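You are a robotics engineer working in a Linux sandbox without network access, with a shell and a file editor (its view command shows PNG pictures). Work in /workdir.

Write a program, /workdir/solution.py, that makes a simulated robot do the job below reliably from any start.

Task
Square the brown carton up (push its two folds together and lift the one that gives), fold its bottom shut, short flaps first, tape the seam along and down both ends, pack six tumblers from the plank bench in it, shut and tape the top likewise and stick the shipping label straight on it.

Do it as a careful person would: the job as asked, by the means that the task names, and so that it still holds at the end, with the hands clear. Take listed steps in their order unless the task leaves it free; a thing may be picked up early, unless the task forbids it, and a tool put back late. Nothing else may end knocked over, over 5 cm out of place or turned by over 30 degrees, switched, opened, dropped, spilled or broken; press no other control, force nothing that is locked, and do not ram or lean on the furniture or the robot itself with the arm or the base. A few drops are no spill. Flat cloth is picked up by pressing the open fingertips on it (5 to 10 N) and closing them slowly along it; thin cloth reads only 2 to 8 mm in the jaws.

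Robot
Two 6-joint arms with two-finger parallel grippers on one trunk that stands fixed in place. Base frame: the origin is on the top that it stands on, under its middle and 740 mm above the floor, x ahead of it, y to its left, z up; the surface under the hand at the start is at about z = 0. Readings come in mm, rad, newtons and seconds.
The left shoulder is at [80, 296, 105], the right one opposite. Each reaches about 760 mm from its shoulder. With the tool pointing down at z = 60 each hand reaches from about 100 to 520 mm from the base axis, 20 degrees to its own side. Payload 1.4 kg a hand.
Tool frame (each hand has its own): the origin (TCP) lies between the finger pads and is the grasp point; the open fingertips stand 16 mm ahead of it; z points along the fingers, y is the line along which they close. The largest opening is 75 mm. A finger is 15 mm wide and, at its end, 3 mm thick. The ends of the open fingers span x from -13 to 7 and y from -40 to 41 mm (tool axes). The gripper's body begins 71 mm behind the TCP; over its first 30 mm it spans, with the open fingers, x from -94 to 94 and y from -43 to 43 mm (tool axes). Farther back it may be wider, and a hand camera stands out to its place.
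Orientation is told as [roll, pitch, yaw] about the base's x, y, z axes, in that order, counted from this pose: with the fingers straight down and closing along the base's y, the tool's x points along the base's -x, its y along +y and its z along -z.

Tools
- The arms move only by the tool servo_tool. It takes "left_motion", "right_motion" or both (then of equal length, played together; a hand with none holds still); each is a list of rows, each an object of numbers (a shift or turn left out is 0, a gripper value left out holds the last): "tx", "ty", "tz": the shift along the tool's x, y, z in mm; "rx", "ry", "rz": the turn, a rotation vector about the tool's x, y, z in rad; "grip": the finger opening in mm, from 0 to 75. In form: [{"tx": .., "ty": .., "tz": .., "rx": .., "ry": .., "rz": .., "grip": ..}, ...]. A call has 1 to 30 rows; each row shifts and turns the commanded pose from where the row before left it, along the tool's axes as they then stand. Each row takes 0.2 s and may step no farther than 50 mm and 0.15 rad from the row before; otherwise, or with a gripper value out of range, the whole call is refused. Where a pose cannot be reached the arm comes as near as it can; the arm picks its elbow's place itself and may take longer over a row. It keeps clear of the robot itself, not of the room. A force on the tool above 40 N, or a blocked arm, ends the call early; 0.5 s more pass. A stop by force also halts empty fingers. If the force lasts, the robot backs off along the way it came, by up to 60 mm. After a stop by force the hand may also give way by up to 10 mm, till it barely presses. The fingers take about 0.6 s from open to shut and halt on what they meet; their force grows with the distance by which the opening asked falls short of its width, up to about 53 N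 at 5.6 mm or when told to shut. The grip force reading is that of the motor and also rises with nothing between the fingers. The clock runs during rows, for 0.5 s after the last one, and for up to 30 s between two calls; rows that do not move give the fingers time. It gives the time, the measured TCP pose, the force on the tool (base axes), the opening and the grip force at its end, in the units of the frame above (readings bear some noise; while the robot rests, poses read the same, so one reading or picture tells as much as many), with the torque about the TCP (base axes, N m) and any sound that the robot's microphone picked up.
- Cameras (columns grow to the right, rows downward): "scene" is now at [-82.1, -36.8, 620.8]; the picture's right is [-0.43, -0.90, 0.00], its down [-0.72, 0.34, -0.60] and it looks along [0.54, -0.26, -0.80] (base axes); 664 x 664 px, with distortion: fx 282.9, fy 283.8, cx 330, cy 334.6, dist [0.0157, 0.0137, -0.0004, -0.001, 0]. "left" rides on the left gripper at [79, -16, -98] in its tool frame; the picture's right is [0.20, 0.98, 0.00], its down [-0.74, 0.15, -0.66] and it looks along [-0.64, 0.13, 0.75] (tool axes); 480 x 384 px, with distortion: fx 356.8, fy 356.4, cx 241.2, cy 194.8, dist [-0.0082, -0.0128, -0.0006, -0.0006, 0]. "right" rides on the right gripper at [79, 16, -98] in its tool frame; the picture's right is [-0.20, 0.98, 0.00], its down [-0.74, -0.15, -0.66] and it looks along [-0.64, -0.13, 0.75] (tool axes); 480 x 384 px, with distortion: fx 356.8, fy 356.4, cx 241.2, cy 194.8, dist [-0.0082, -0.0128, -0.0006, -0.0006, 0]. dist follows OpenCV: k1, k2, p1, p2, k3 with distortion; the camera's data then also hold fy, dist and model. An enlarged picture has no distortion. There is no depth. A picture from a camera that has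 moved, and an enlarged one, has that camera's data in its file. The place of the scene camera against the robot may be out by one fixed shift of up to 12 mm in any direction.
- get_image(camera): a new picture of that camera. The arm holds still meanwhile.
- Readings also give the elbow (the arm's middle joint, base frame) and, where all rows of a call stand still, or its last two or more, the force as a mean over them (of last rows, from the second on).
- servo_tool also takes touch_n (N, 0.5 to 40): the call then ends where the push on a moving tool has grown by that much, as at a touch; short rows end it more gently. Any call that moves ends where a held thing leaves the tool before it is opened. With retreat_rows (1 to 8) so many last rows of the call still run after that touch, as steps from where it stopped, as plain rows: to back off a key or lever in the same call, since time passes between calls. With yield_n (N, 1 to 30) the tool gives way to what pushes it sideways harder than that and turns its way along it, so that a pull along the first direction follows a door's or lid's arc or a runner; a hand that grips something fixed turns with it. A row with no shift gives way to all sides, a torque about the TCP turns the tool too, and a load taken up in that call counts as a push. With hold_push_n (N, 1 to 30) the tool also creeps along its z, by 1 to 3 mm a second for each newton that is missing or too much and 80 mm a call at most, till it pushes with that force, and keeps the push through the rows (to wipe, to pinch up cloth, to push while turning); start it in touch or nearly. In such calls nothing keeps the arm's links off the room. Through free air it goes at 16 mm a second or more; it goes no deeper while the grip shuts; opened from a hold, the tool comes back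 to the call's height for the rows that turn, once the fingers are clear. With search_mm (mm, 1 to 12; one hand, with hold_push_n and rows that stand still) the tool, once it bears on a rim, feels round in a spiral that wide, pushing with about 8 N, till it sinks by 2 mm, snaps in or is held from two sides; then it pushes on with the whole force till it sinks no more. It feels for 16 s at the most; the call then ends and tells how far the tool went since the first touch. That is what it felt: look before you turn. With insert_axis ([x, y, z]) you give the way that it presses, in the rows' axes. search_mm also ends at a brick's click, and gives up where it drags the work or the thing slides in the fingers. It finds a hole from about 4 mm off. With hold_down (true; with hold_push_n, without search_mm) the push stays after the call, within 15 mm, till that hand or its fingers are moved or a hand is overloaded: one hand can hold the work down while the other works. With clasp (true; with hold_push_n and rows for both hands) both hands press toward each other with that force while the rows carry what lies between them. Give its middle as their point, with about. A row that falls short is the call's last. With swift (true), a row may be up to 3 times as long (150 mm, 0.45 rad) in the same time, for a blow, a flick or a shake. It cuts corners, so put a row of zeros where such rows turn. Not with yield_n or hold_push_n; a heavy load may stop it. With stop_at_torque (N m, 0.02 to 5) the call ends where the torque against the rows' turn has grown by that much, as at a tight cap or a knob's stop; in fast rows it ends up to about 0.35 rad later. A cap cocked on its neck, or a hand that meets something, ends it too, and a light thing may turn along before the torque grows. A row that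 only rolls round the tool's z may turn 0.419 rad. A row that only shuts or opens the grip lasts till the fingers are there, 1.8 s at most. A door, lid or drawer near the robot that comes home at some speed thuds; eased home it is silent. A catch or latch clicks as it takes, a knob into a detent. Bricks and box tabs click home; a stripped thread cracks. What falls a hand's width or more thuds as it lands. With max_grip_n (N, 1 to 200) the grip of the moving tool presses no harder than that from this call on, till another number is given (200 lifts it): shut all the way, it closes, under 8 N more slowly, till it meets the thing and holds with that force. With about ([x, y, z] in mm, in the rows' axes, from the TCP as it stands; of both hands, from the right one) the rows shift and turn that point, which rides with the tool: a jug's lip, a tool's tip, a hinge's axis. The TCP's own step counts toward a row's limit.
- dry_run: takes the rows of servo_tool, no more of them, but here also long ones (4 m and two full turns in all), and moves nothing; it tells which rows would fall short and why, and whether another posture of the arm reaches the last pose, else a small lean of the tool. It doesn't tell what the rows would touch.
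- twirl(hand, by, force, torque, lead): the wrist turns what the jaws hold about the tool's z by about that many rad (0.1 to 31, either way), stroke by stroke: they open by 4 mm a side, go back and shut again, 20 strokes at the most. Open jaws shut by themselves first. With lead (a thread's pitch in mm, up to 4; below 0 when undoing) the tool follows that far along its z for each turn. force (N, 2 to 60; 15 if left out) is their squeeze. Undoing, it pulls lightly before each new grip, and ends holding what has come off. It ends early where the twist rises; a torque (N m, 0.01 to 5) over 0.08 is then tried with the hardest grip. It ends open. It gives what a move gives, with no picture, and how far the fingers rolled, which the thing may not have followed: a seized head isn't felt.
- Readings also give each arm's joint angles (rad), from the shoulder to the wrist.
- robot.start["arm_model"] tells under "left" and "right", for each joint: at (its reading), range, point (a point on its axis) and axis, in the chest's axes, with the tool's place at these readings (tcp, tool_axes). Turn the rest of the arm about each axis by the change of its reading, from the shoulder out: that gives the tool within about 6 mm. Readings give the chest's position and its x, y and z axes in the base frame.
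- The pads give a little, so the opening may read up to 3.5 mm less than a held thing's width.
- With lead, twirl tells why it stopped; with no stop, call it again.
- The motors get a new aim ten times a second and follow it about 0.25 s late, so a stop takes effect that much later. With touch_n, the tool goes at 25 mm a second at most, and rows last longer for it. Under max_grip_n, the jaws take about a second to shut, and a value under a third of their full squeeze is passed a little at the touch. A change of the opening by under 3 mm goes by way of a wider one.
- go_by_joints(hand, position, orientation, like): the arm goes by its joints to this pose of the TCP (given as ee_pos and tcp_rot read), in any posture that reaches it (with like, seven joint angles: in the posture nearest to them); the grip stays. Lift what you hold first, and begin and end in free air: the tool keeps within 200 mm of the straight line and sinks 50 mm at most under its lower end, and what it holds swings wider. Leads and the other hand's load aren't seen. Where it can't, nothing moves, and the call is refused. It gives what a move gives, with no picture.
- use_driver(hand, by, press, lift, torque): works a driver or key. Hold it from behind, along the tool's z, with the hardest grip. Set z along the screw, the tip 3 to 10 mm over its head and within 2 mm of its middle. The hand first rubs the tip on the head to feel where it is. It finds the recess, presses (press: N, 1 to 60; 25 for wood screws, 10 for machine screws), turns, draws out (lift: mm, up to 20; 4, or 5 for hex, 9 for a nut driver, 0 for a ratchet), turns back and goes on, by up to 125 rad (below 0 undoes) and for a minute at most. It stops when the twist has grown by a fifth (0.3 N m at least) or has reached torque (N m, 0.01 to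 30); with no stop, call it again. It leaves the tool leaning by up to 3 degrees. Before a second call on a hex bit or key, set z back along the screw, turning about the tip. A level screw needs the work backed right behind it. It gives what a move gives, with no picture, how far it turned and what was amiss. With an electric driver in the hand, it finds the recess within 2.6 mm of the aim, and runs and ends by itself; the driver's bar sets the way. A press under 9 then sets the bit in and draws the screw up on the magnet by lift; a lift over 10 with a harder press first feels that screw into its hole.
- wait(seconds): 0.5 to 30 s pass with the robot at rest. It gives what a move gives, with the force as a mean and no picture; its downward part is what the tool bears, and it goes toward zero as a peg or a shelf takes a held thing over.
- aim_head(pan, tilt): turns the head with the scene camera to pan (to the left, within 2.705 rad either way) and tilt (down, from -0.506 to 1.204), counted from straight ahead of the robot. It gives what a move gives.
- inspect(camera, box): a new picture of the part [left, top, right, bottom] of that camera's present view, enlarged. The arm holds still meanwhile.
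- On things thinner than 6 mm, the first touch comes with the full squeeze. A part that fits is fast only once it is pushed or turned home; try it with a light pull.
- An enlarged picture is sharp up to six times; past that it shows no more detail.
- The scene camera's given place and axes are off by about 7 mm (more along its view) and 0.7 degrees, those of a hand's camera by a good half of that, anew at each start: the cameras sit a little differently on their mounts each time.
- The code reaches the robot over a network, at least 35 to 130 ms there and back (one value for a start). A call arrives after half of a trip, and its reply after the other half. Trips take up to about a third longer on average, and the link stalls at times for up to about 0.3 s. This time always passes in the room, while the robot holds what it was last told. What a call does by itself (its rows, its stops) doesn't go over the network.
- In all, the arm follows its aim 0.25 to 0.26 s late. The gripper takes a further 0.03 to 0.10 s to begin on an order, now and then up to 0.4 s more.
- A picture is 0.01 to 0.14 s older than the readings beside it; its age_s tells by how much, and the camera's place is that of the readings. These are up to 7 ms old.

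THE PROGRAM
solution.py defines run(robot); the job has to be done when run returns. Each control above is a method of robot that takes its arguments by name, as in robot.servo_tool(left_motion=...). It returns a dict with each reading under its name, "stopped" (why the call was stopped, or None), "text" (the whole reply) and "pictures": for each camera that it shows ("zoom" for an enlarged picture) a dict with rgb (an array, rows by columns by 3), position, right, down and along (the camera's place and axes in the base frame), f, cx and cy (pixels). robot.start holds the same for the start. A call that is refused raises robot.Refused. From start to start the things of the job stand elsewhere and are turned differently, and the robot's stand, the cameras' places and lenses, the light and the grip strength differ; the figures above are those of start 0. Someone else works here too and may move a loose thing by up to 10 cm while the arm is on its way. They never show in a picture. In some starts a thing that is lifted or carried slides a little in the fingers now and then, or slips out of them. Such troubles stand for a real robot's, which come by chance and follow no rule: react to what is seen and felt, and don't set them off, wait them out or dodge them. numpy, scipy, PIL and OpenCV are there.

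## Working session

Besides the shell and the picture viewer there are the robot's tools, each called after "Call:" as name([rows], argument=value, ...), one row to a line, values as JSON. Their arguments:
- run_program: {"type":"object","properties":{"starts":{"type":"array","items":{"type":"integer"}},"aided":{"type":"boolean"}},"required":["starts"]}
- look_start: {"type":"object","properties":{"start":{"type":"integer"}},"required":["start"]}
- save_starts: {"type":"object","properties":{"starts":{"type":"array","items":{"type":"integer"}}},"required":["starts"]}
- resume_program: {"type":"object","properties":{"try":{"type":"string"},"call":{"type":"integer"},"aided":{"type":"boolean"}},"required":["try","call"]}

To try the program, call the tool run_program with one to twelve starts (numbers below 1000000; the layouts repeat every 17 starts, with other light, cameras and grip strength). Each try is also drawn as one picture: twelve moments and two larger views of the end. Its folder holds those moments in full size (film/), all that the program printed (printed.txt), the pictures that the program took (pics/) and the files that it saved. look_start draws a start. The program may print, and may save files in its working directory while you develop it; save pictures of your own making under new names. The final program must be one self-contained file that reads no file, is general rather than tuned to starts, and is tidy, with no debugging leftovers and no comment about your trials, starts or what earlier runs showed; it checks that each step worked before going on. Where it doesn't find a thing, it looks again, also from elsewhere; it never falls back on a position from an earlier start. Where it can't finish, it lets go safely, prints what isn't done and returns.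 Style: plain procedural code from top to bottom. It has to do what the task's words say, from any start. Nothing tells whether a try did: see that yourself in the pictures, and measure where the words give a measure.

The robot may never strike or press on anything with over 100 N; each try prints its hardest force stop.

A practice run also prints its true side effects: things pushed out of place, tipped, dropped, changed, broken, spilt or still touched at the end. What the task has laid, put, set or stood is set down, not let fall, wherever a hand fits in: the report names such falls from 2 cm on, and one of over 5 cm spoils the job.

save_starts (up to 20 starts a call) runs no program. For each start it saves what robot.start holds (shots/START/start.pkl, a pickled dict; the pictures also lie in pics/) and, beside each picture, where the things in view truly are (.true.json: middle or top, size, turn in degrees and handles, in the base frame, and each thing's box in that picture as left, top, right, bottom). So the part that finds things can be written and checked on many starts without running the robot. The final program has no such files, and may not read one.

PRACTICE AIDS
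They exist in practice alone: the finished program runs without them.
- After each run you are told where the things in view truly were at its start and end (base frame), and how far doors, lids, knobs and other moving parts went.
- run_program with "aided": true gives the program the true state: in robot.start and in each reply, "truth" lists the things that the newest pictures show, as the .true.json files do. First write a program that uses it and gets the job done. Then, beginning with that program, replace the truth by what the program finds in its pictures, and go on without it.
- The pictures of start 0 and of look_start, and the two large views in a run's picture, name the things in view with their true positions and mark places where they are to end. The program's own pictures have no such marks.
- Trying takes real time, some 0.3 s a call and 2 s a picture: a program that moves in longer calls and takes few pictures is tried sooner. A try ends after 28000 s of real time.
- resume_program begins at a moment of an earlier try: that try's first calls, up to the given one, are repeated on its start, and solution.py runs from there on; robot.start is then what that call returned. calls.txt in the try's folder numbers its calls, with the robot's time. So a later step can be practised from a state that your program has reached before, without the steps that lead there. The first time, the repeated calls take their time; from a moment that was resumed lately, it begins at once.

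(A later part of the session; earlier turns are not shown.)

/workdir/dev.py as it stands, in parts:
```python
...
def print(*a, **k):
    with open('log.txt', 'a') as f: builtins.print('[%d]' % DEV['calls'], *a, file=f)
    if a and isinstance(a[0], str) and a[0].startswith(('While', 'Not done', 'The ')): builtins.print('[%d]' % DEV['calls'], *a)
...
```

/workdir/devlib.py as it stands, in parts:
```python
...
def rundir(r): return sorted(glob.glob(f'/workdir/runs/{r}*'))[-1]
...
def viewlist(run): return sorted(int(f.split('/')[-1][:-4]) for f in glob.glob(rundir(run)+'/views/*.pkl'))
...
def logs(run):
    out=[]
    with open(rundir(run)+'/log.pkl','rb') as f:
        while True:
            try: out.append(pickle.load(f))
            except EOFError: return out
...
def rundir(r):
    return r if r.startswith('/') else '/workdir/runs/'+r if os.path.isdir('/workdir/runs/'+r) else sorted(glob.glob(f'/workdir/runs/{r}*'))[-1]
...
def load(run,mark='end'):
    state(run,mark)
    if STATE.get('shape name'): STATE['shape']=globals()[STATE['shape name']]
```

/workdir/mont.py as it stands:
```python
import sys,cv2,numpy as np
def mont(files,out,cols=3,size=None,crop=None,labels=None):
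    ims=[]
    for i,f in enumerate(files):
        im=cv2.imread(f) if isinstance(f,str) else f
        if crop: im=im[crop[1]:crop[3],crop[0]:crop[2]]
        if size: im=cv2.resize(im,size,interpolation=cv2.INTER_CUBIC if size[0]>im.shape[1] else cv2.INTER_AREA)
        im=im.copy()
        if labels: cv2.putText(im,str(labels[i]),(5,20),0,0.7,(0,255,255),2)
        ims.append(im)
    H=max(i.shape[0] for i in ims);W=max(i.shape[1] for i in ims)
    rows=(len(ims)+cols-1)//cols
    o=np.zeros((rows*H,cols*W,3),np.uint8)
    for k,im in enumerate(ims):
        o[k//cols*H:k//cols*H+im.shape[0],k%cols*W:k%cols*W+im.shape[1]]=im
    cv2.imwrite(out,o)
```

```bash
cd /workdir && cat devlib.py && cat sheet.py && ls runs/106_start163 runs/106_start163/views | head -80; sed -n 116,126p runs/106_start163/calls.txt | cut -c1-260
```

```text
import glob,pickle,sys
exec(''.join(open(f).read() for f in sorted(glob.glob('/workdir/src/*.py'))))
np.set_printoptions(precision=2,suppress=True,linewidth=220)
from mont import mont
def rundir(r): return sorted(glob.glob(f'/workdir/runs/{r}*'))[-1]
def loadview(run,n):
    d=rundir(run); v=pickle.load(open(f'{d}/views/{n:03d}.pkl','rb'))
    v['rgb']=cv2.imread(f'{d}/views/{n:03d}.png')[...,::-1].copy(); return v
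def viewlist(run): return sorted(int(f.split('/')[-1][:-4]) for f in glob.glob(rundir(run)+'/views/*.pkl'))
def down(yaw=0, tilt=0, az=None):
    az = yaw if az is None else az
    return rz(az) @ ry(-tilt) @ rz(yaw - az) @ TOOL_DOWN
def logs(run):
    out=[]
    with open(rundir(run)+'/log.pkl','rb') as f:
        while True:
            try: out.append(pickle.load(f))
            except EOFError: return out
rad=np.radians
def blank(): STATE.update(sag=np.zeros(6), load={h:(0,None) for h in SIDE}, offset={h:np.zeros(6) for h in SIDE}, shift={h:np.zeros(3) for h in SIDE},held={h:np.zeros((0,3)) for h in SIDE},solids={})
def dense(hand,g):
    P=hand_points(hand,g); ex=[]
    for s in (1,-1):
        prof=[(16,2,-4),(0,4.5,-19),(-15,7,-35),(-28,12,-48),(-42,18,-62),(-50,22,-77),(-58,27,-92),(-70,27,-92)]
        ex+=[(x,s*min(g/2+th,56),z) for z,th,x0 in prof for x in np.linspace(x0,7,6)]
        ex+=[(x,s*43,z) for z in (-75,-95) for x in np.linspace(-92,5,6)]
    return np.vstack([P,ex])
def forces(run,mark='end',lo=0,hi=9999,point=TIP):
    st,_=pickle.load(open(rundir(run)+'/mark_%s.pkl'%mark,'rb')); STATE.update(st)
    for n,cmd,r in logs(run):
        if not lo<=n<=hi: continue
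        out=[]
        for h in SIDE:
            qc=ik(h,cmd[h])[0]; q=ik(h,read_pose(h,r))[0]; tau=(qc-q)*STIFFNESS
            J=jacobian(h,q,point)[:3]*1e-3; w=1/np.array([1,1,1,.15,.15,.15])
            F=np.linalg.lstsq(J.T*w[:,None],tau*w,rcond=None)[0]
            out.append('%s tip %s F %s'%(h[0],apply(to_true(h,read_pose(h,r)),point).round(),F.round(1)))
        print(n,' | '.join(out))
import json
def layout(n):
    out={}
    for f in glob.glob(f'/workdir/shots/{n}/pics/*.true.json'):
        d=json.load(open(f)); d=d if isinstance(d,list) else d.get('things',d)
        for t in d:
            p=t.get('centre') or t.get('top') or t.get('middle')
            out[(t['name'],tuple(p))]=t
    return list(out.values())
def named(L,name): return [t for t in L if t['name']==name]
SURVEY=[0,1,2,3,4,6,7,9,10,12,14,16]
def sv(n,call): return loadview('059_start%d'%n if n!=1 else '059_start1/../059_start1',call)
def rundir(r):
    return r if r.startswith('/') else '/workdir/runs/'+r if os.path.isdir('/workdir/runs/'+r) else sorted(glob.glob(f'/workdir/runs/{r}*'))[-1]
import os
def state(run,mark='end'): STATE.update(pickle.load(open(rundir(run)+'/mark_%s.pkl'%mark,'rb'))[0])
def all_truth(run):
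    out={}
    for c in viewlist(run):
        v=pickle.load(open(f'{rundir(run)}/views/{c:03d}.pkl','rb'))
        for t in v['truth'] or []: out[(t['name'],tuple(t.get('centre') or t.get('top') or t.get('middle')))]=t
    return list(out.values())
DEV_SCORES=[]
def survey(n):
    r='059_start%d'%n; state(r); V={c:loadview(r,c) for c in viewlist(r) if c>50 or c<9}
    for c,v in V.items():
        if c<9: v['T']=v['T']@STATE['scene_fix']
    STATE['bench hue']={'scene':bench_hue([V[51]])}
    return V,all_truth(r)
def err(T,t,dyaw=0,local=(0,0,0)):
    C=pose((*t['centre'][:2],0),rz(rad(t['yaw']+dyaw)))@pose(local); E=inverse(C)@T
    return np.round([E[0,3],E[1,3],np.degrees(yaw_of(E))],1)
def draw(view,pieces,col=(255,0,0)):
    im=view.setdefault('drawn',view['rgb'].copy())
    for a,b in project(view,pieces): cv2.line(im,tuple(np.int32(a*8)),tuple(np.int32(b*8)),col,1,cv2.LINE_AA,3)
    return im[...,::-1]
def overlay(run,n):
    v=loadview(run,n)
    for h in SIDE:
        T=v['hands'][h]; g=v['gaps'][h]
        for s in (1,-1):
            P=apply(T,[(x,s*g/2,z) for x,z in ((7,-60),(7,16),(-4,16),(-62,-42))])
            draw(v,np.stack([P[:-1],P[1:]],1),(0,255,0))
    return v['drawn'][...,::-1]
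def why(hand,T,opening=0,ignore=()):
    o=hand_points(hand,opening); clouds,thick=postures(hand,T,o)
    d={'reach':100*reach_margin(hand,T)+15,'body':body_room(hand,clouds),'bench':bench_room(clouds[0],o)}
    for n,b in STATE['solids'].items():
        if n not in ignore: d[n]=(solid_distance(clouds[0],b)-thick).min()
    return [(k,round(float(v))) for k,v in sorted(d.items(),key=lambda kv:kv[1])[:3]]
def load(run,mark='end'):
    state(run,mark)
    if STATE.get('shape name'): STATE['shape']=globals()[STATE['shape name']]
# usage: sheet.py run first last cols size
import sys,glob,cv2
from mont import mont
import os; d=f"/workdir/runs/{sys.argv[1]}"; d=d if os.path.isdir(d) else sorted(glob.glob(d+"*"))[-1]
a=sys.argv[2]; cols=int(sys.argv[3]); sz=int(sys.argv[4])
fs=sorted(glob.glob(d+'/views/*.png'),key=lambda f:int(f.split('/')[-1].split('.')[0]))
num=lambda f:int(f.split('/')[-1].split('.')[0])
if a.startswith('last'): fs=fs[-int(a[4:]):]
elif '-' in a: lo,hi=map(int,a.split('-')); fs=[f for f in fs if lo<=num(f)<=hi]
else: fs=[f for f in fs if num(f) in map(int,a.split(','))]
ims=[]
for f in fs:
    im=cv2.imread(f); k=sz/im.shape[1]; ims.append(cv2.resize(im,None,fx=k,fy=k,interpolation=cv2.INTER_AREA if k<1 else cv2.INTER_CUBIC))
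mont(ims,'/workdir/v/a.png',cols,labels=[num(f) for f in fs]); print(len(fs),'pictures')
runs/106_start163:
calls.txt
film
film.png
log.pkl
log.txt
mark_calibrate.pkl
mark_end.pkl
mark_survey.pkl
mark_trouble1.pkl
mark_trouble2.pkl
mark_trouble3.pkl
mark_trouble4.pkl
mark_trouble5.pkl
pics
printed.txt
solution.py
views

runs/106_start163/views:
003.pkl
003.png
004.pkl
004.png
005.pkl
005.png
006.pkl
006.png
007.pkl
007.png
009.pkl
009.png
011.pkl
011.png
013.pkl
013.png
015.pkl
015.png
017.pkl
017.png
019.pkl
019.png
021.pkl
021.png
023.pkl
023.png
025.pkl
025.png
027.pkl
027.png
030.pkl
030.png
032.pkl
032.png
034.pkl
034.png
036.pkl
036.png
038.pkl
038.png
040.pkl
040.png
042.pkl
042.png
044.pkl
044.png
046.pkl
046.png
048.pkl
048.png
051.pkl
051.png
052.pkl
052.png
053.pkl
053.png
054.pkl
054.png
055.pkl
055.png
116 155.0 s servo_tool
117 155.0 s get_image
118 157.9 s servo_tool
119 161.1 s servo_tool
120 162.7 s servo_tool
121 165.9 s servo_tool
122 166.8 s servo_tool
123 166.9 s get_image
124 168.4 s servo_tool
125 169.1 s go_by_joints
126 169.9 s go_by_joints
```

```bash
cd /workdir && cat > t.py <<'E'
from devlib import *
for run,lo,hi in (('106_start163',95,260),):
    for c in viewlist(run):
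        if lo<=c<=hi:
            v=pickle.load(open(f'{rundir(run)}/views/{c:03d}.pkl','rb'))
            ts=[t for t in v['truth'] or [] if 'tumbler' in t['name'] and (t.get('centre') or t.get('middle') or t.get('top'))[0]>420]
            if ts: print(c,[{k:t[k] for k in t if k not in('box','name','size')} for t in ts])
    for n,cmd,r in logs(run):
        if n in range(118,124) or n in range(150,156) or n in range(182,188) or n in range(244,250):
            print(n,r['left_finger_gap'],r['right_finger_gap'],r['left_ee_pos'],r['right_ee_pos'],r['stopped'])
E
python3 t.py; awk -F'[][]' '$2>=209' runs/106_start163/log.txt | grep -v fallen\ | cut -c1-200; cat src/e_see2.py | sed -n 1,85p
```

```text
96 [{'centre': [463.0, 101.0, 29.0], 'yaw': 6.0, 'tilt': 0, 'foot_top_z': [0.0, 58.0]}]
97 [{'centre': [463.0, 101.0, 29.0], 'yaw': 6.0, 'tilt': 0, 'foot_top_z': [0.0, 58.0]}]
98 [{'centre': [463.0, 101.0, 29.0], 'yaw': 6.0, 'tilt': 0, 'foot_top_z': [0.0, 58.0]}]
99 [{'centre': [463.0, 101.0, 29.0], 'yaw': 6.0, 'tilt': 0, 'foot_top_z': [0.0, 58.0]}]
100 [{'centre': [463.0, 101.0, 29.0], 'yaw': 6.0, 'tilt': 0, 'foot_top_z': [0.0, 58.0]}]
101 [{'centre': [463.0, 101.0, 29.0], 'yaw': 6.0, 'tilt': 0, 'foot_top_z': [0.0, 58.0]}]
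102 [{'centre': [463.0, 101.0, 29.0], 'yaw': 6.0, 'tilt': 0, 'foot_top_z': [0.0, 58.0]}]
103 [{'centre': [463.0, 101.0, 29.0], 'yaw': 6.0, 'tilt': 0, 'foot_top_z': [0.0, 58.0]}]
104 [{'centre': [463.0, 101.0, 29.0], 'yaw': 6.0, 'tilt': 0, 'foot_top_z': [0.0, 58.0]}]
105 [{'centre': [463.0, 101.0, 29.0], 'yaw': 6.0, 'tilt': 0, 'foot_top_z': [0.0, 58.0]}]
106 [{'centre': [463.0, 101.0, 29.0], 'yaw': 6.0, 'tilt': 0, 'foot_top_z': [0.0, 58.0]}]
107 [{'centre': [463.0, 101.0, 29.0], 'yaw': 6.0, 'tilt': 0, 'foot_top_z': [0.0, 58.0]}]
108 [{'centre': [463.0, 101.0, 29.0], 'yaw': 6.0, 'tilt': 0, 'foot_top_z': [0.0, 58.0]}]
109 [{'centre': [463.0, 101.0, 29.0], 'yaw': 6.0, 'tilt': 0, 'foot_top_z': [0.0, 58.0]}]
110 [{'centre': [463.0, 101.0, 29.0], 'yaw': 6.0, 'tilt': 0, 'foot_top_z': [0.0, 58.0]}]
111 [{'centre': [463.0, 101.0, 29.0], 'yaw': 6.0, 'tilt': 0, 'foot_top_z': [0.0, 58.0]}]
112 [{'centre': [463.0, 101.0, 29.0], 'yaw': 6.0, 'tilt': 0, 'foot_top_z': [0.0, 58.0]}]
114 [{'centre': [463.0, 101.0, 29.0], 'yaw': 6.0, 'tilt': 0, 'foot_top_z': [0.0, 58.0]}]
117 [{'centre': [463.0, 101.0, 29.0], 'yaw': 6.0, 'tilt': 0, 'foot_top_z': [0.0, 58.0]}]
123 [{'centre': [464.0, 100.0, 29.0], 'yaw': 3.0, 'tilt': 0, 'foot_top_z': [0.0, 58.0]}]
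128 [{'centre': [464.0, 100.0, 29.0], 'yaw': 3.0, 'tilt': 0, 'foot_top_z': [0.0, 58.0]}]
129 [{'centre': [464.0, 100.0, 29.0], 'yaw': 3.0, 'tilt': 0, 'foot_top_z': [0.0, 58.0]}]
130 [{'centre': [464.0, 100.0, 29.0], 'yaw': 3.0, 'tilt': 0, 'foot_top_z': [0.0, 58.0]}]
131 [{'centre': [464.0, 100.0, 29.0], 'yaw': 3.0, 'tilt': 0, 'foot_top_z': [0.0, 58.0]}]
132 [{'centre': [464.0, 100.0, 29.0], 'yaw': 3.0, 'tilt': 0, 'foot_top_z': [0.0, 58.0]}]
133 [{'centre': [464.0, 100.0, 29.0], 'yaw': 3.0, 'tilt': 0, 'foot_top_z': [0.0, 58.0]}]
134 [{'centre': [464.0, 100.0, 29.0], 'yaw': 3.0, 'tilt': 0, 'foot_top_z': [0.0, 58.0]}]
135 [{'centre': [464.0, 100.0, 29.0], 'yaw': 3.0, 'tilt': 0, 'foot_top_z': [0.0, 58.0]}]
136 [{'centre': [464.0, 100.0, 29.0], 'yaw': 3.0, 'tilt': 0, 'foot_top_z': [0.0, 58.0]}]
137 [{'centre': [464.0, 100.0, 29.0], 'yaw': 3.0, 'tilt': 0, 'foot_top_z': [0.0, 58.0]}]
138 [{'centre': [464.0, 100.0, 29.0], 'yaw': 3.0, 'tilt': 0, 'foot_top_z': [0.0, 58.0]}]
139 [{'centre': [464.0, 100.0, 29.0], 'yaw': 3.0, 'tilt': 0, 'foot_top_z': [0.0, 58.0]}]
140 [{'centre': [464.0, 100.0, 29.0], 'yaw': 3.0, 'tilt': 0, 'foot_top_z': [0.0, 58.0]}]
141 [{'centre': [464.0, 100.0, 29.0], 'yaw': 3.0, 'tilt': 0, 'foot_top_z': [0.0, 58.0]}]
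142 [{'centre': [464.0, 100.0, 29.0], 'yaw': 3.0, 'tilt': 0, 'foot_top_z': [0.0, 58.0]}]
143 [{'centre': [464.0, 100.0, 29.0], 'yaw': 3.0, 'tilt': 0, 'foot_top_z': [0.0, 58.0]}]
144 [{'centre': [464.0, 100.0, 29.0], 'yaw': 3.0, 'tilt': 0, 'foot_top_z': [0.0, 58.0]}]
146 [{'centre': [464.0, 100.0, 29.0], 'yaw': 3.0, 'tilt': 0, 'foot_top_z': [0.0, 58.0]}]
149 [{'centre': [464.0, 100.0, 29.0], 'yaw': 3.0, 'tilt': 0, 'foot_top_z': [0.0, 58.0]}]
155 [{'centre': [463.0, 99.0, 29.0], 'yaw': -1.0, 'tilt': 0, 'foot_top_z': [0.0, 58.0]}]
160 [{'centre': [463.0, 99.0, 29.0], 'yaw': -1.0, 'tilt': 0, 'foot_top_z': [0.0, 58.0]}]
161 [{'centre': [463.0, 99.0, 29.0], 'yaw': -1.0, 'tilt': 0, 'foot_top_z': [0.0, 58.0]}]
162 [{'centre': [463.0, 99.0, 29.0], 'yaw': -1.0, 'tilt': 0, 'foot_top_z': [0.0, 58.0]}]
163 [{'centre': [463.0, 99.0, 29.0], 'yaw': -1.0, 'tilt': 0, 'foot_top_z': [0.0, 58.0]}]
164 [{'centre': [463.0, 99.0, 29.0], 'yaw': -1.0, 'tilt': 0, 'foot_top_z': [0.0, 58.0]}]
165 [{'centre': [463.0, 99.0, 29.0], 'yaw': -1.0, 'tilt': 0, 'foot_top_z': [0.0, 58.0]}]
166 [{'centre': [463.0, 99.0, 29.0], 'yaw': -1.0, 'tilt': 0, 'foot_top_z': [0.0, 58.0]}]
167 [{'centre': [463.0, 99.0, 29.0], 'yaw': -1.0, 'tilt': 0, 'foot_top_z': [0.0, 58.0]}]
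168 [{'centre': [463.0, 99.0, 29.0], 'yaw': -1.0, 'tilt': 0, 'foot_top_z': [0.0, 58.0]}]
169 [{'centre': [463.0, 99.0, 29.0], 'yaw': -1.0, 'tilt': 0, 'foot_top_z': [0.0, 58.0]}]
170 [{'centre': [463.0, 99.0, 29.0], 'yaw': -1.0, 'tilt': 0, 'foot_top_z': [0.0, 58.0]}]
171 [{'centre': [463.0, 99.0, 29.0], 'yaw': -1.0, 'tilt': 0, 'foot_top_z': [0.0, 58.0]}]
172 [{'centre': [463.0, 99.0, 29.0], 'yaw': -1.0, 'tilt': 0, 'foot_top_z': [0.0, 58.0]}]
173 [{'centre': [463.0, 99.0, 29.0], 'yaw': -1.0, 'tilt': 0, 'foot_top_z': [0.0, 58.0]}]
174 [{'centre': [463.0, 99.0, 29.0], 'yaw': -1.0, 'tilt': 0, 'foot_top_z': [0.0, 58.0]}]
175 [{'centre': [463.0, 99.0, 29.0], 'yaw': -1.0, 'tilt': 0, 'foot_top_z': [0.0, 58.0]}]
176 [{'centre': [463.0, 99.0, 29.0], 'yaw': -1.0, 'tilt': 0, 'foot_top_z': [0.0, 58.0]}]
178 [{'centre': [463.0, 99.0, 29.0], 'yaw': -1.0, 'tilt': 0, 'foot_top_z': [0.0, 58.0]}]
181 [{'centre': [463.0, 99.0, 29.0], 'yaw': -1.0, 'tilt': 0, 'foot_top_z': [0.0, 58.0]}]
188 [{'centre': [511.0, 46.0, 22.0], 'yaw': 25.0, 'tilt': 87, 'foot_top_z': [-13.0, 57.0]}]
194 [{'centre': [510.0, 46.0, 22.0], 'yaw': 24.0, 'tilt': 87, 'foot_top_z': [-12.0, 57.0]}]
195 [{'centre': [510.0, 46.0, 22.0], 'yaw': 24.0, 'tilt': 87, 'foot_top_z': [-12.0, 57.0]}]
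196 [{'centre': [510.0, 46.0, 22.0], 'yaw': 24.0, 'tilt': 87, 'foot_top_z': [-12.0, 57.0]}]
197 [{'centre': [510.0, 46.0, 22.0], 'yaw': 24.0, 'tilt': 87, 'foot_top_z': [-12.0, 57.0]}]
198 [{'centre': [510.0, 46.0, 22.0], 'yaw': 24.0, 'tilt': 87, 'foot_top_z': [-12.0, 57.0]}]
199 [{'centre': [510.0, 46.0, 22.0], 'yaw': 24.0, 'tilt': 87, 'foot_top_z': [-12.0, 57.0]}]
200 [{'centre': [510.0, 46.0, 22.0], 'yaw': 24.0, 'tilt': 87, 'foot_top_z': [-12.0, 57.0]}]
201 [{'centre': [510.0, 46.0, 22.0], 'yaw': 24.0, 'tilt': 87, 'foot_top_z': [-12.0, 57.0]}]
202 [{'centre': [510.0, 46.0, 22.0], 'yaw': 24.0, 'tilt': 87, 'foot_top_z': [-12.0, 57.0]}]
203 [{'centre': [510.0, 46.0, 22.0], 'yaw': 24.0, 'tilt': 87, 'foot_top_z': [-12.0, 57.0]}]
204 [{'centre': [510.0, 46.0, 22.0], 'yaw': 24.0, 'tilt': 87, 'foot_top_z': [-12.0, 57.0]}]
205 [{'centre': [510.0, 46.0, 22.0], 'yaw': 24.0, 'tilt': 87, 'foot_top_z': [-12.0, 57.0]}]
206 [{'centre': [510.0, 46.0, 22.0], 'yaw': 24.0, 'tilt': 87, 'foot_top_z': [-12.0, 57.0]}]
207 [{'centre': [510.0, 46.0, 22.0], 'yaw': 24.0, 'tilt': 87, 'foot_top_z': [-12.0, 57.0]}]
208 [{'centre': [510.0, 46.0, 22.0], 'yaw': 24.0, 'tilt': 87, 'foot_top_z': [-12.0, 57.0]}]
209 [{'centre': [510.0, 46.0, 22.0], 'yaw': 24.0, 'tilt': 87, 'foot_top_z': [-12.0, 57.0]}]
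210 [{'centre': [510.0, 46.0, 22.0], 'yaw': 24.0, 'tilt': 87, 'foot_top_z': [-12.0, 57.0]}]
212 [{'centre': [510.0, 46.0, 22.0], 'yaw': 24.0, 'tilt': 87, 'foot_top_z': [-12.0, 57.0]}]
215 [{'centre': [510.0, 46.0, 22.0], 'yaw': 24.0, 'tilt': 87, 'foot_top_z': [-12.0, 57.0]}]
226 [{'centre': [464.0, 179.0, 29.0], 'yaw': -143.0, 'tilt': 0, 'foot_top_z': [0.0, 58.0]}]
227 [{'centre': [464.0, 179.0, 29.0], 'yaw': -143.0, 'tilt': 0, 'foot_top_z': [0.0, 58.0]}]
228 [{'centre': [464.0, 179.0, 29.0], 'yaw': -143.0, 'tilt': 0, 'foot_top_z': [0.0, 58.0]}]
229 [{'centre': [464.0, 179.0, 29.0], 'yaw': -143.0, 'tilt': 0, 'foot_top_z': [0.0, 58.0]}]
230 [{'centre': [464.0, 179.0, 29.0], 'yaw': -143.0, 'tilt': 0, 'foot_top_z': [0.0, 58.0]}]
231 [{'centre': [464.0, 179.0, 29.0], 'yaw': -143.0, 'tilt': 0, 'foot_top_z': [0.0, 58.0]}]
232 [{'centre': [464.0, 179.0, 29.0], 'yaw': -143.0, 'tilt': 0, 'foot_top_z': [0.0, 58.0]}]
233 [{'centre': [464.0, 179.0, 29.0], 'yaw': -143.0, 'tilt': 0, 'foot_top_z': [0.0, 58.0]}]
234 [{'centre': [464.0, 179.0, 29.0], 'yaw': -143.0, 'tilt': 0, 'foot_top_z': [0.0, 58.0]}]
235 [{'centre': [464.0, 179.0, 29.0], 'yaw': -143.0, 'tilt': 0, 'foot_top_z': [0.0, 58.0]}]
236 [{'centre': [464.0, 179.0, 29.0], 'yaw': -143.0, 'tilt': 0, 'foot_top_z': [0.0, 58.0]}]
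237 [{'centre': [464.0, 179.0, 29.0], 'yaw': -143.0, 'tilt': 0, 'foot_top_z': [0.0, 58.0]}]
238 [{'centre': [464.0, 179.0, 29.0], 'yaw': -143.0, 'tilt': 0, 'foot_top_z': [0.0, 58.0]}]
240 [{'centre': [464.0, 179.0, 29.0], 'yaw': -143.0, 'tilt': 0, 'foot_top_z': [0.0, 58.0]}]
243 [{'centre': [464.0, 179.0, 29.0], 'yaw': -143.0, 'tilt': 0, 'foot_top_z': [0.0, 58.0]}]
249 [{'centre': [464.0, 179.0, 29.0], 'yaw': -143.0, 'tilt': 0, 'foot_top_z': [0.0, 58.0]}]
118 56.4 75.0 [281.0, 271.6, 481.9] [285.9, -266.6, 478.4] None
119 72.4 75.0 [506.4, 106.0, 111.2] [283.2, -267.5, 479.9] None
120 72.4 75.0 [506.0, 105.9, 40.2] [283.3, -267.7, 479.9] None
121 35.2 75.0 [506.6, 106.4, 38.2] [283.2, -267.7, 480.0] None
122 68.2 75.0 [506.5, 106.5, 37.8] [283.2, -267.8, 480.1] None
150 68.2 75.0 [281.6, 270.9, 483.6] [285.9, -269.3, 478.0] None
151 68.2 71.8 [281.6, 270.9, 483.6] [501.3, 116.1, 113.7] None
152 68.2 71.8 [281.6, 270.9, 483.6] [502.9, 117.5, 38.3] None
153 68.2 35.1 [281.6, 270.9, 483.7] [502.5, 118.3, 43.4] None
154 68.2 67.7 [281.5, 270.9, 483.7] [502.7, 117.9, 43.1] None
182 68.2 74.7 [281.9, 270.9, 483.5] [283.9, -267.4, 480.0] None
183 72.1 74.7 [502.3, 108.0, 108.8] [282.8, -268.6, 481.1] None
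184 72.1 74.7 [502.5, 105.7, 39.0] [282.8, -268.6, 481.2] None
185 36.8 74.7 [503.0, 106.6, 37.4] [282.8, -268.6, 481.3] None
186 36.2 74.7 [501.3, 107.6, 93.0] [282.8, -268.6, 481.3] None
187 56.2 74.7 [473.6, 210.1, 187.5] [282.7, -268.7, 481.4] emulated: the held thing left the tool
244 67.9 74.7 [281.1, 271.4, 482.9] [284.8, -268.3, 478.4] None
245 72.0 74.7 [508.2, 196.5, 104.7] [283.2, -268.6, 479.5] None
246 72.0 74.7 [507.8, 194.8, 36.7] [283.2, -268.6, 479.5] None
247 0.0 74.7 [507.3, 196.0, 31.5] [283.1, -268.7, 479.7] None
248 68.1 74.7 [507.3, 195.8, 31.5] [283.1, -268.7, 479.7] None
[210]    hidden right [ 380. -175.  165.] 11 11
[213]    hidden right [ 345. -245.  165.] 11 3
[216] tumblers [[161.0, 196.0], [191.0, 17.0], [150.0, 91.0], [268.0, 144.0], [381.0, 140.0], [522.0, 20.0]] ['tumbler 5']
[216] stand up left 3 4 [[-0.8, 0.0, -0.6], [42.0, 0.0, 6.0]]
[238]    hidden right [ 380. -175.  165.] 11 11
[241]    hidden right [ 345. -245.  165.] 11 3
[244] tumblers [[161.0, 196.0], [191.0, 17.0], [150.0, 90.0], [268.0, 144.0], [381.0, 140.0], [545.0, 209.0]] ['tumbler 5']
[244] stand up left 32 10 [[0.0, -0.0, -1.0], [42.0, 0.0, 6.0]]
[248] While making room: the fingers have missed a tumbler
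[248]  ['make_room', 'gather_tumblers', '<genexpr>', 'move_fallen', 'grip_tumbler']
[248] MARK trouble5 clock 344.9 real 592 cpu 81
[249] MARK end clock 344.9 real 594 cpu 81


# ---------------------------------------------------------------- seeing the carton

def carton_panels(height, lie=np.eye(3), lower=(0, 0), upper=(0, 0, 0, 0), skew=0, taped=False):
    """The corners of the carton's walls and flaps over its place on the bench, and its edges. The body's middle is that
    high; flap angles are in degrees, the short flaps' first; the short walls are out of square by skew."""
    if not height:
        return rectangle(-170, 170, -115, 115, FLAT_TOP)[None], FLAT_EDGES
    panels, edges = [], []
    for k, (normal, half, width, hinge) in enumerate(((X, 103, 70, 43), (-X, 103, 70, 43), (Y, 73, 101, 47), (-Y, 73, 101, 47))):
        along = np.cross(Z, normal)
        panels.append([half * normal + a * width * along + b * hinge * Z for a, b in ((1, 1), (1, -1), (-1, -1), (-1, 1))])
        edges += loop(panels[-1])[::2] * (k > 1)
        for s, angle in ((-1, lower[k // 2]), (1, upper[k])):
            fold = np.radians(angle)
            base, out = half * normal + s * hinge * Z, 70 * (s * np.cos(fold) * Z - np.sin(fold) * normal)
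            panels.append([base + a * (width - 3) * along + b * out for a, b in ((1, 0), (1, 1), (-1, 1), (-1, 0))])
            edges += loop(panels[-1])[:4 if angle > 20 else 3]
    pieces = pieces_of(edges, 24)
    under_tape = taped & (np.abs(pieces.mean(1)[:, 1]) < 24) & (pieces.mean(1)[:, 2] > 40)
    lay = pose(height * Z, lie @ np.column_stack([X, rz(np.radians(skew)) @ Y, Z]))
    return apply(lay, panels), apply(lay, pieces[~under_tape])


def in_sight(view, frame, panels, pieces):
    """Those pieces of a thing that none of its panels hides."""
    middles = pieces.mean(1)
    rays = apply(inverse(frame), view['T'][:3, 3]) - middles
    rays /= np.linalg.norm(rays, axis=1, keepdims=True)
    seen = np.ones(len(pieces), bool)
    for panel in panels:
        a, b = panel[1] - panel[0], panel[3] - panel[0]
        normal = unit(np.cross(a, b))
        depth = (panel[0] - middles) @ normal
        reach = depth / (rays @ normal + 1e-9)
        shares = (middles + reach[:, None] * rays - panel[0]) @ np.column_stack([a / (a @ a), b / (b @ b)])
        seen &= ~((reach > 0) & (np.abs(depth) > 2.5) & (np.abs(shares - 0.5) < 0.52).all(1))
    return apply(frame, pieces[seen])


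def fit_carton(view, shape, frame, reach=25, turn=0.16):
    """The place of the carton in that shape near the frame, and how well it fits."""
    model = carton_panels(**shape)
    return fit_edges(view, lambda T: in_sight(view, T, *model), frame, reach, turn)


def fit_skewed(view, shape, frame):
    """Refines a fit by letting the short walls stand out of square. Gives the place, how well it fits, and the skew."""
    skews = (0,) if shape is FLAT else (0, 2.5, -2.5, 5, -5) + (8, -8) * ('taped' not in shape and 'lower' not in shape)
    return max(((*fit_carton(view, shape | {'skew': skew}, frame @ place(0, 0, -skew / 3), 8, 0), skew) for skew in skews),
               key=lambda fit: fit[1] - abs(fit[2]) / 200)


def flap_angles(view, shape, frame, flaps):
    """The shape with these of its upper flaps folded as far as the picture shows. A flap that doesn't show stands up."""
    for k in flaps:
        def support(angle):
            upper = [angle if j == k else other for j, other in enumerate(shape['upper'])]
            panels = carton_panels(**shape | {'upper': upper})[0]
            flap = panels[3 * k + 2]
            pieces = in_sight(view, frame, panels, np.vstack([pieces_of(loop(flap)[:3], 12), pieces_of([flap[1:3]], 12)]))
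            eye, a, b = view['T'][:3, 3], *apply(frame, flap[[0, 3]])
            pieces = pieces[np.abs((pieces.mean(1) - eye) @ unit(np.cross(a - eye, b - eye))) > 7]
            profiles = edge_profiles(view, pieces, 5, 0.8, True)[0] if len(pieces) else np.zeros((1, 21))
            return profiles[:, 4:17].max(1).sum() / max(len(pieces), 18), upper

        best, upper = max(map(support, range(-10, 104, 3)))
        print('flap', k, upper[k], round(best, 2))  # DEV
        shape = shape | {'upper': [0 if j == k and best < 0.3 else angle for j, angle in enumerate(upper)]}
    return shape


FLAT = {'height': 0}
TUBE = {'height': 74, 'lie': rx(np.pi / 2)}
STANDING = {'height': 117}
HALF_FOLDED = STANDING | {'upper': (90, 90, 0, 0)}
BOTTOM_FOLDED = STANDING | {'upper': (90, 90, 52, 52)}
SEALED = {'upper': (90, 90, 90, 90), 'taped': True}
BOTTOM_TAPED = STANDING | SEALED
ON_END = {'height': 104, 'lie': ry(np.pi / 2)} | SEALED
UPRIGHT = {'height': 49, 'lower': (90, 90)}
TOP_CREASED = UPRIGHT | {'upper': (66, 66, 0, 0)}
TOP_FOLDED = UPRIGHT | {'upper': (87, 87, 52, 52)}
TOP_TAPED = UPRIGHT | SEALED
```

```bash
cd /workdir && grep -n "def tumblers_in" -A100 src/e_see.py | sed -n 1,125p; python3 sheet.py 106_start163 104,230,231,232,233 3 520
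```

```text
73:def tumblers_in(view, area, rim=GLASS_HEIGHT, hidden=3):
74-    """Gold rims round a grey inside: how clear each is, and its place. So many twelfths of a rim may be hidden."""
75-    x0, x1, y0, y1 = area
76-    grid, light, warmth, _, inside = seen_from_above(view, (x0 - 30, x1 + 30, y0 - 30, y1 + 30), 1.0, rim)
77-    gold = np.where(inside, np.minimum(warmth, 1.3) + 0.5 * light, 0)
78-    ring, within = disc(22, 24), disc(15, 19)
79-    contrast = np.sort([mean_under(gold, ring[ring @ rz(a)[:, 0] > 22], 1) - mean_under(gold, within[
80-        within @ rz(a)[:, 0] > 0.96 * np.linalg.norm(within, axis=1)], 1) for a in np.arange(12) * np.pi / 6], axis=0)
81-    score = np.minimum(contrast[hidden:hidden + 4], 1).mean(0) * (mean_under((warmth < 0.85) & inside, disc(0, 18), 1) > 0.5)
82-    score *= cv2.dilate(mean_under(cv2.dilate(np.uint8(inside & (warmth > 1.3)), np.ones((3, 3))), ring, 1), np.ones((7, 7))) > 0.08
83-    found = []
84-    for at in peaks(score, 6, 35):
85-        if score[at] > 0.36:
86-            near = np.maximum(score - 0.8 * score[at], 0) * (np.linalg.norm(grid - grid[at], axis=2) < 5)
87-            found.append((score[at], np.tensordot(near, grid[..., :2], 2) / near.sum()))
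88-    return found
89-
90-
91-def tumbler_outline(count):
92-    """Points on the edge of a tumbler's foot, then on its rim."""
93-    return np.vstack([ring_of(17.5, 0 * Z, count), ring_of(GLASS_RADIUS, GLASS_HEIGHT * Z, count)])
94-
95-
96-def tumbler_shapes(view, middle, span, turns, count=1):
97-    """The best poses near a place for a tumbler that is turned in one of these ways, and how well each explains what is
98-    dark and what is gold in the picture."""
99-    (x, y), sight = middle[:2], unit(view['T'][:3, 3] - middle)
100-    grid, light, warmth, _, inside = seen_from_above(view, (x - span - 50, x + span + 50, y - span - 50, y + span + 50), 2.0, middle[2])
101-    dark = inside & ((warmth < 0.7) | (light < np.median(light) - 0.55))
102-    gold, around, scores = cv2.dilate(np.uint8(inside & (warmth > 1.35)), np.ones((2, 2))), patch(-64, 64, -64, 64, 3), []
103-    for R in turns:
104-        points = (tumbler_outline(24) - GLASS_HEIGHT / 2 * Z) @ R.T
105-        flat = points - np.outer(points[:, 2], sight / sight[2])
106-        sides = ConvexHull(flat[:, :2]).equations
107-        out = (around[:, :2] @ sides[:, :2].T + sides[:, 2]).max(1)
108-        rim = flat[24:][(points[24:] - points[24:].mean(0)) @ sight > 0] - 2 * (R[:, 2] - R[2, 2] * sight / sight[2])
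109-        scores.append(mean_under(dark, around[out < -3], 2) - mean_under(dark, around[(out > 2) & (out < 8)], 2)
110-                      + 0.5 * mean_under(gold, rim, 2))
111-    scores = np.array(scores)[:, 25:-25, 25:-25]
112-    best = [(at, turns[scores.argmax(0)[at]]) for at in peaks(scores.max(0), count, 20)]
113-    return [(scores.max(0)[at], pose(grid[25:, 25:][at] - GLASS_HEIGHT / 2 * R[:, 2], R)) for at, R in best]
114-
115-
116-def fallen_in(view, spot, span):
117-    """Tumblers that lie on their sides near a spot: how clear each is, on the scale of the rims, and its pose, with the
118-    origin in the foot and z toward the rim."""
119-    turns, found = [rz(yaw) @ ry(1.48) for yaw in np.radians(np.arange(0, 360, 5))], []
120-    for score, frame in tumbler_shapes(view, vec(*spot[:2], 21), span, turns[::3], 1 + span // 30):
121-        if score > 0.75:
122-            score, frame = tumbler_shapes(view, apply(frame, GLASS_HEIGHT / 2 * Z), 12, turns)[0]
123-            standing = tumbler_shapes(view, vec(*apply(frame, GLASS_HEIGHT / 2 * Z)[:2], GLASS_HEIGHT / 2), 24, [np.eye(3)])[0][0]
124-            print('fallen', apply(frame, 29 * Z).round(), np.degrees(np.arctan2(frame[1, 2], frame[0, 2])).round(), round(score, 2), round(standing, 2))  # DEV
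125-            found += [(CLEAR_RIM + min(0, score - 1), frame)] * bool(score > max(0.88, standing + 0.05))
126-    return found
127-
128-
129-# ---------------------------------------------------------------- fitting edges
130-
131-def pieces_of(lines, length=20.0):
132-    """Straight lines cut into short pieces: an array of their end points."""
133-    pieces = []
134-    for a, b in np.asarray(lines, float):
135-        cuts = np.linspace(a, b, 1 + max(1, round(np.linalg.norm(b - a) / length)))
136-        pieces += zip(cuts, cuts[1:])
137-    return np.array(pieces)
138-
139-
140-def loop(points):
141-    return list(zip(points, np.roll(points, -1, 0)))
142-
143-
144-def rectangle(x0, x1, y0, y1, z):
145-    return np.array([(x0, y0, z), (x1, y0, z), (x1, y1, z), (x0, y1, z)], float)
146-
147-
148-def card_colour(view):
149-    """Where the picture shows card, tape or wood, well away from the robot and whatever else is grey."""
150-    if 'card' not in view:
151-        grey = cv2.morphologyEx((tones(view)[..., 1] < 0.55).astype(np.uint8), cv2.MORPH_OPEN, np.ones((7, 7), np.uint8))
152-        view['card'] = 1 - cv2.dilate(grey, np.ones((9, 9), np.uint8))
153-    return view['card']
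154-
155-
156-def edge_profiles(view, pieces, reach, blur, on_card):
157-    """For each piece, how much of an edge runs beside it at each half millimetre to either side (0 to 1), where the
158-    picture can tell, and the step in pixels across it."""
159-    ends = project(view, pieces)
160-    along = ends[:, 1] - ends[:, 0]
161-    scale = 0.5 * view['K'][0, 0] / np.linalg.norm(pieces.mean(1) - view['T'][:3, 3], axis=1)
162-    across = along[:, ::-1] * [1, -1] * (scale / (np.linalg.norm(along, axis=1) + 1e-6))[:, None]
163-    offsets = np.arange(-2 * reach, 2 * reach + 1)
164-    uv = (ends[:, None, None, 0] + np.linspace(0.1, 0.9, 7)[:, None, None] * along[:, None, None]
165-          + offsets[:, None] * across[:, None, None]).astype(np.float32).reshape(-1, len(offsets), 2)
166-    usable = card_colour(view) if on_card else np.ones(view['rgb'].shape[:2], np.uint8)
167-    usable = cv2.remap(usable, uv, None, cv2.INTER_NEAREST).reshape(len(pieces), 7, -1).min(1)
168-    values = cv2.remap(tones(view), uv, None, cv2.INTER_LINEAR, borderMode=cv2.BORDER_REPLICATE)
169-    slope = gaussian_filter1d(values.reshape(len(pieces), 7, -1, 3), 2 * blur, axis=2, order=1) * 5 * blur
170-    strength = np.linalg.norm(np.median(slope, 1) * [1, 0.5, 0], axis=2)
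171-    return usable * strength ** 2 / (strength ** 2 + 0.07 ** 2), usable, across
172-
173-
5 pictures
```

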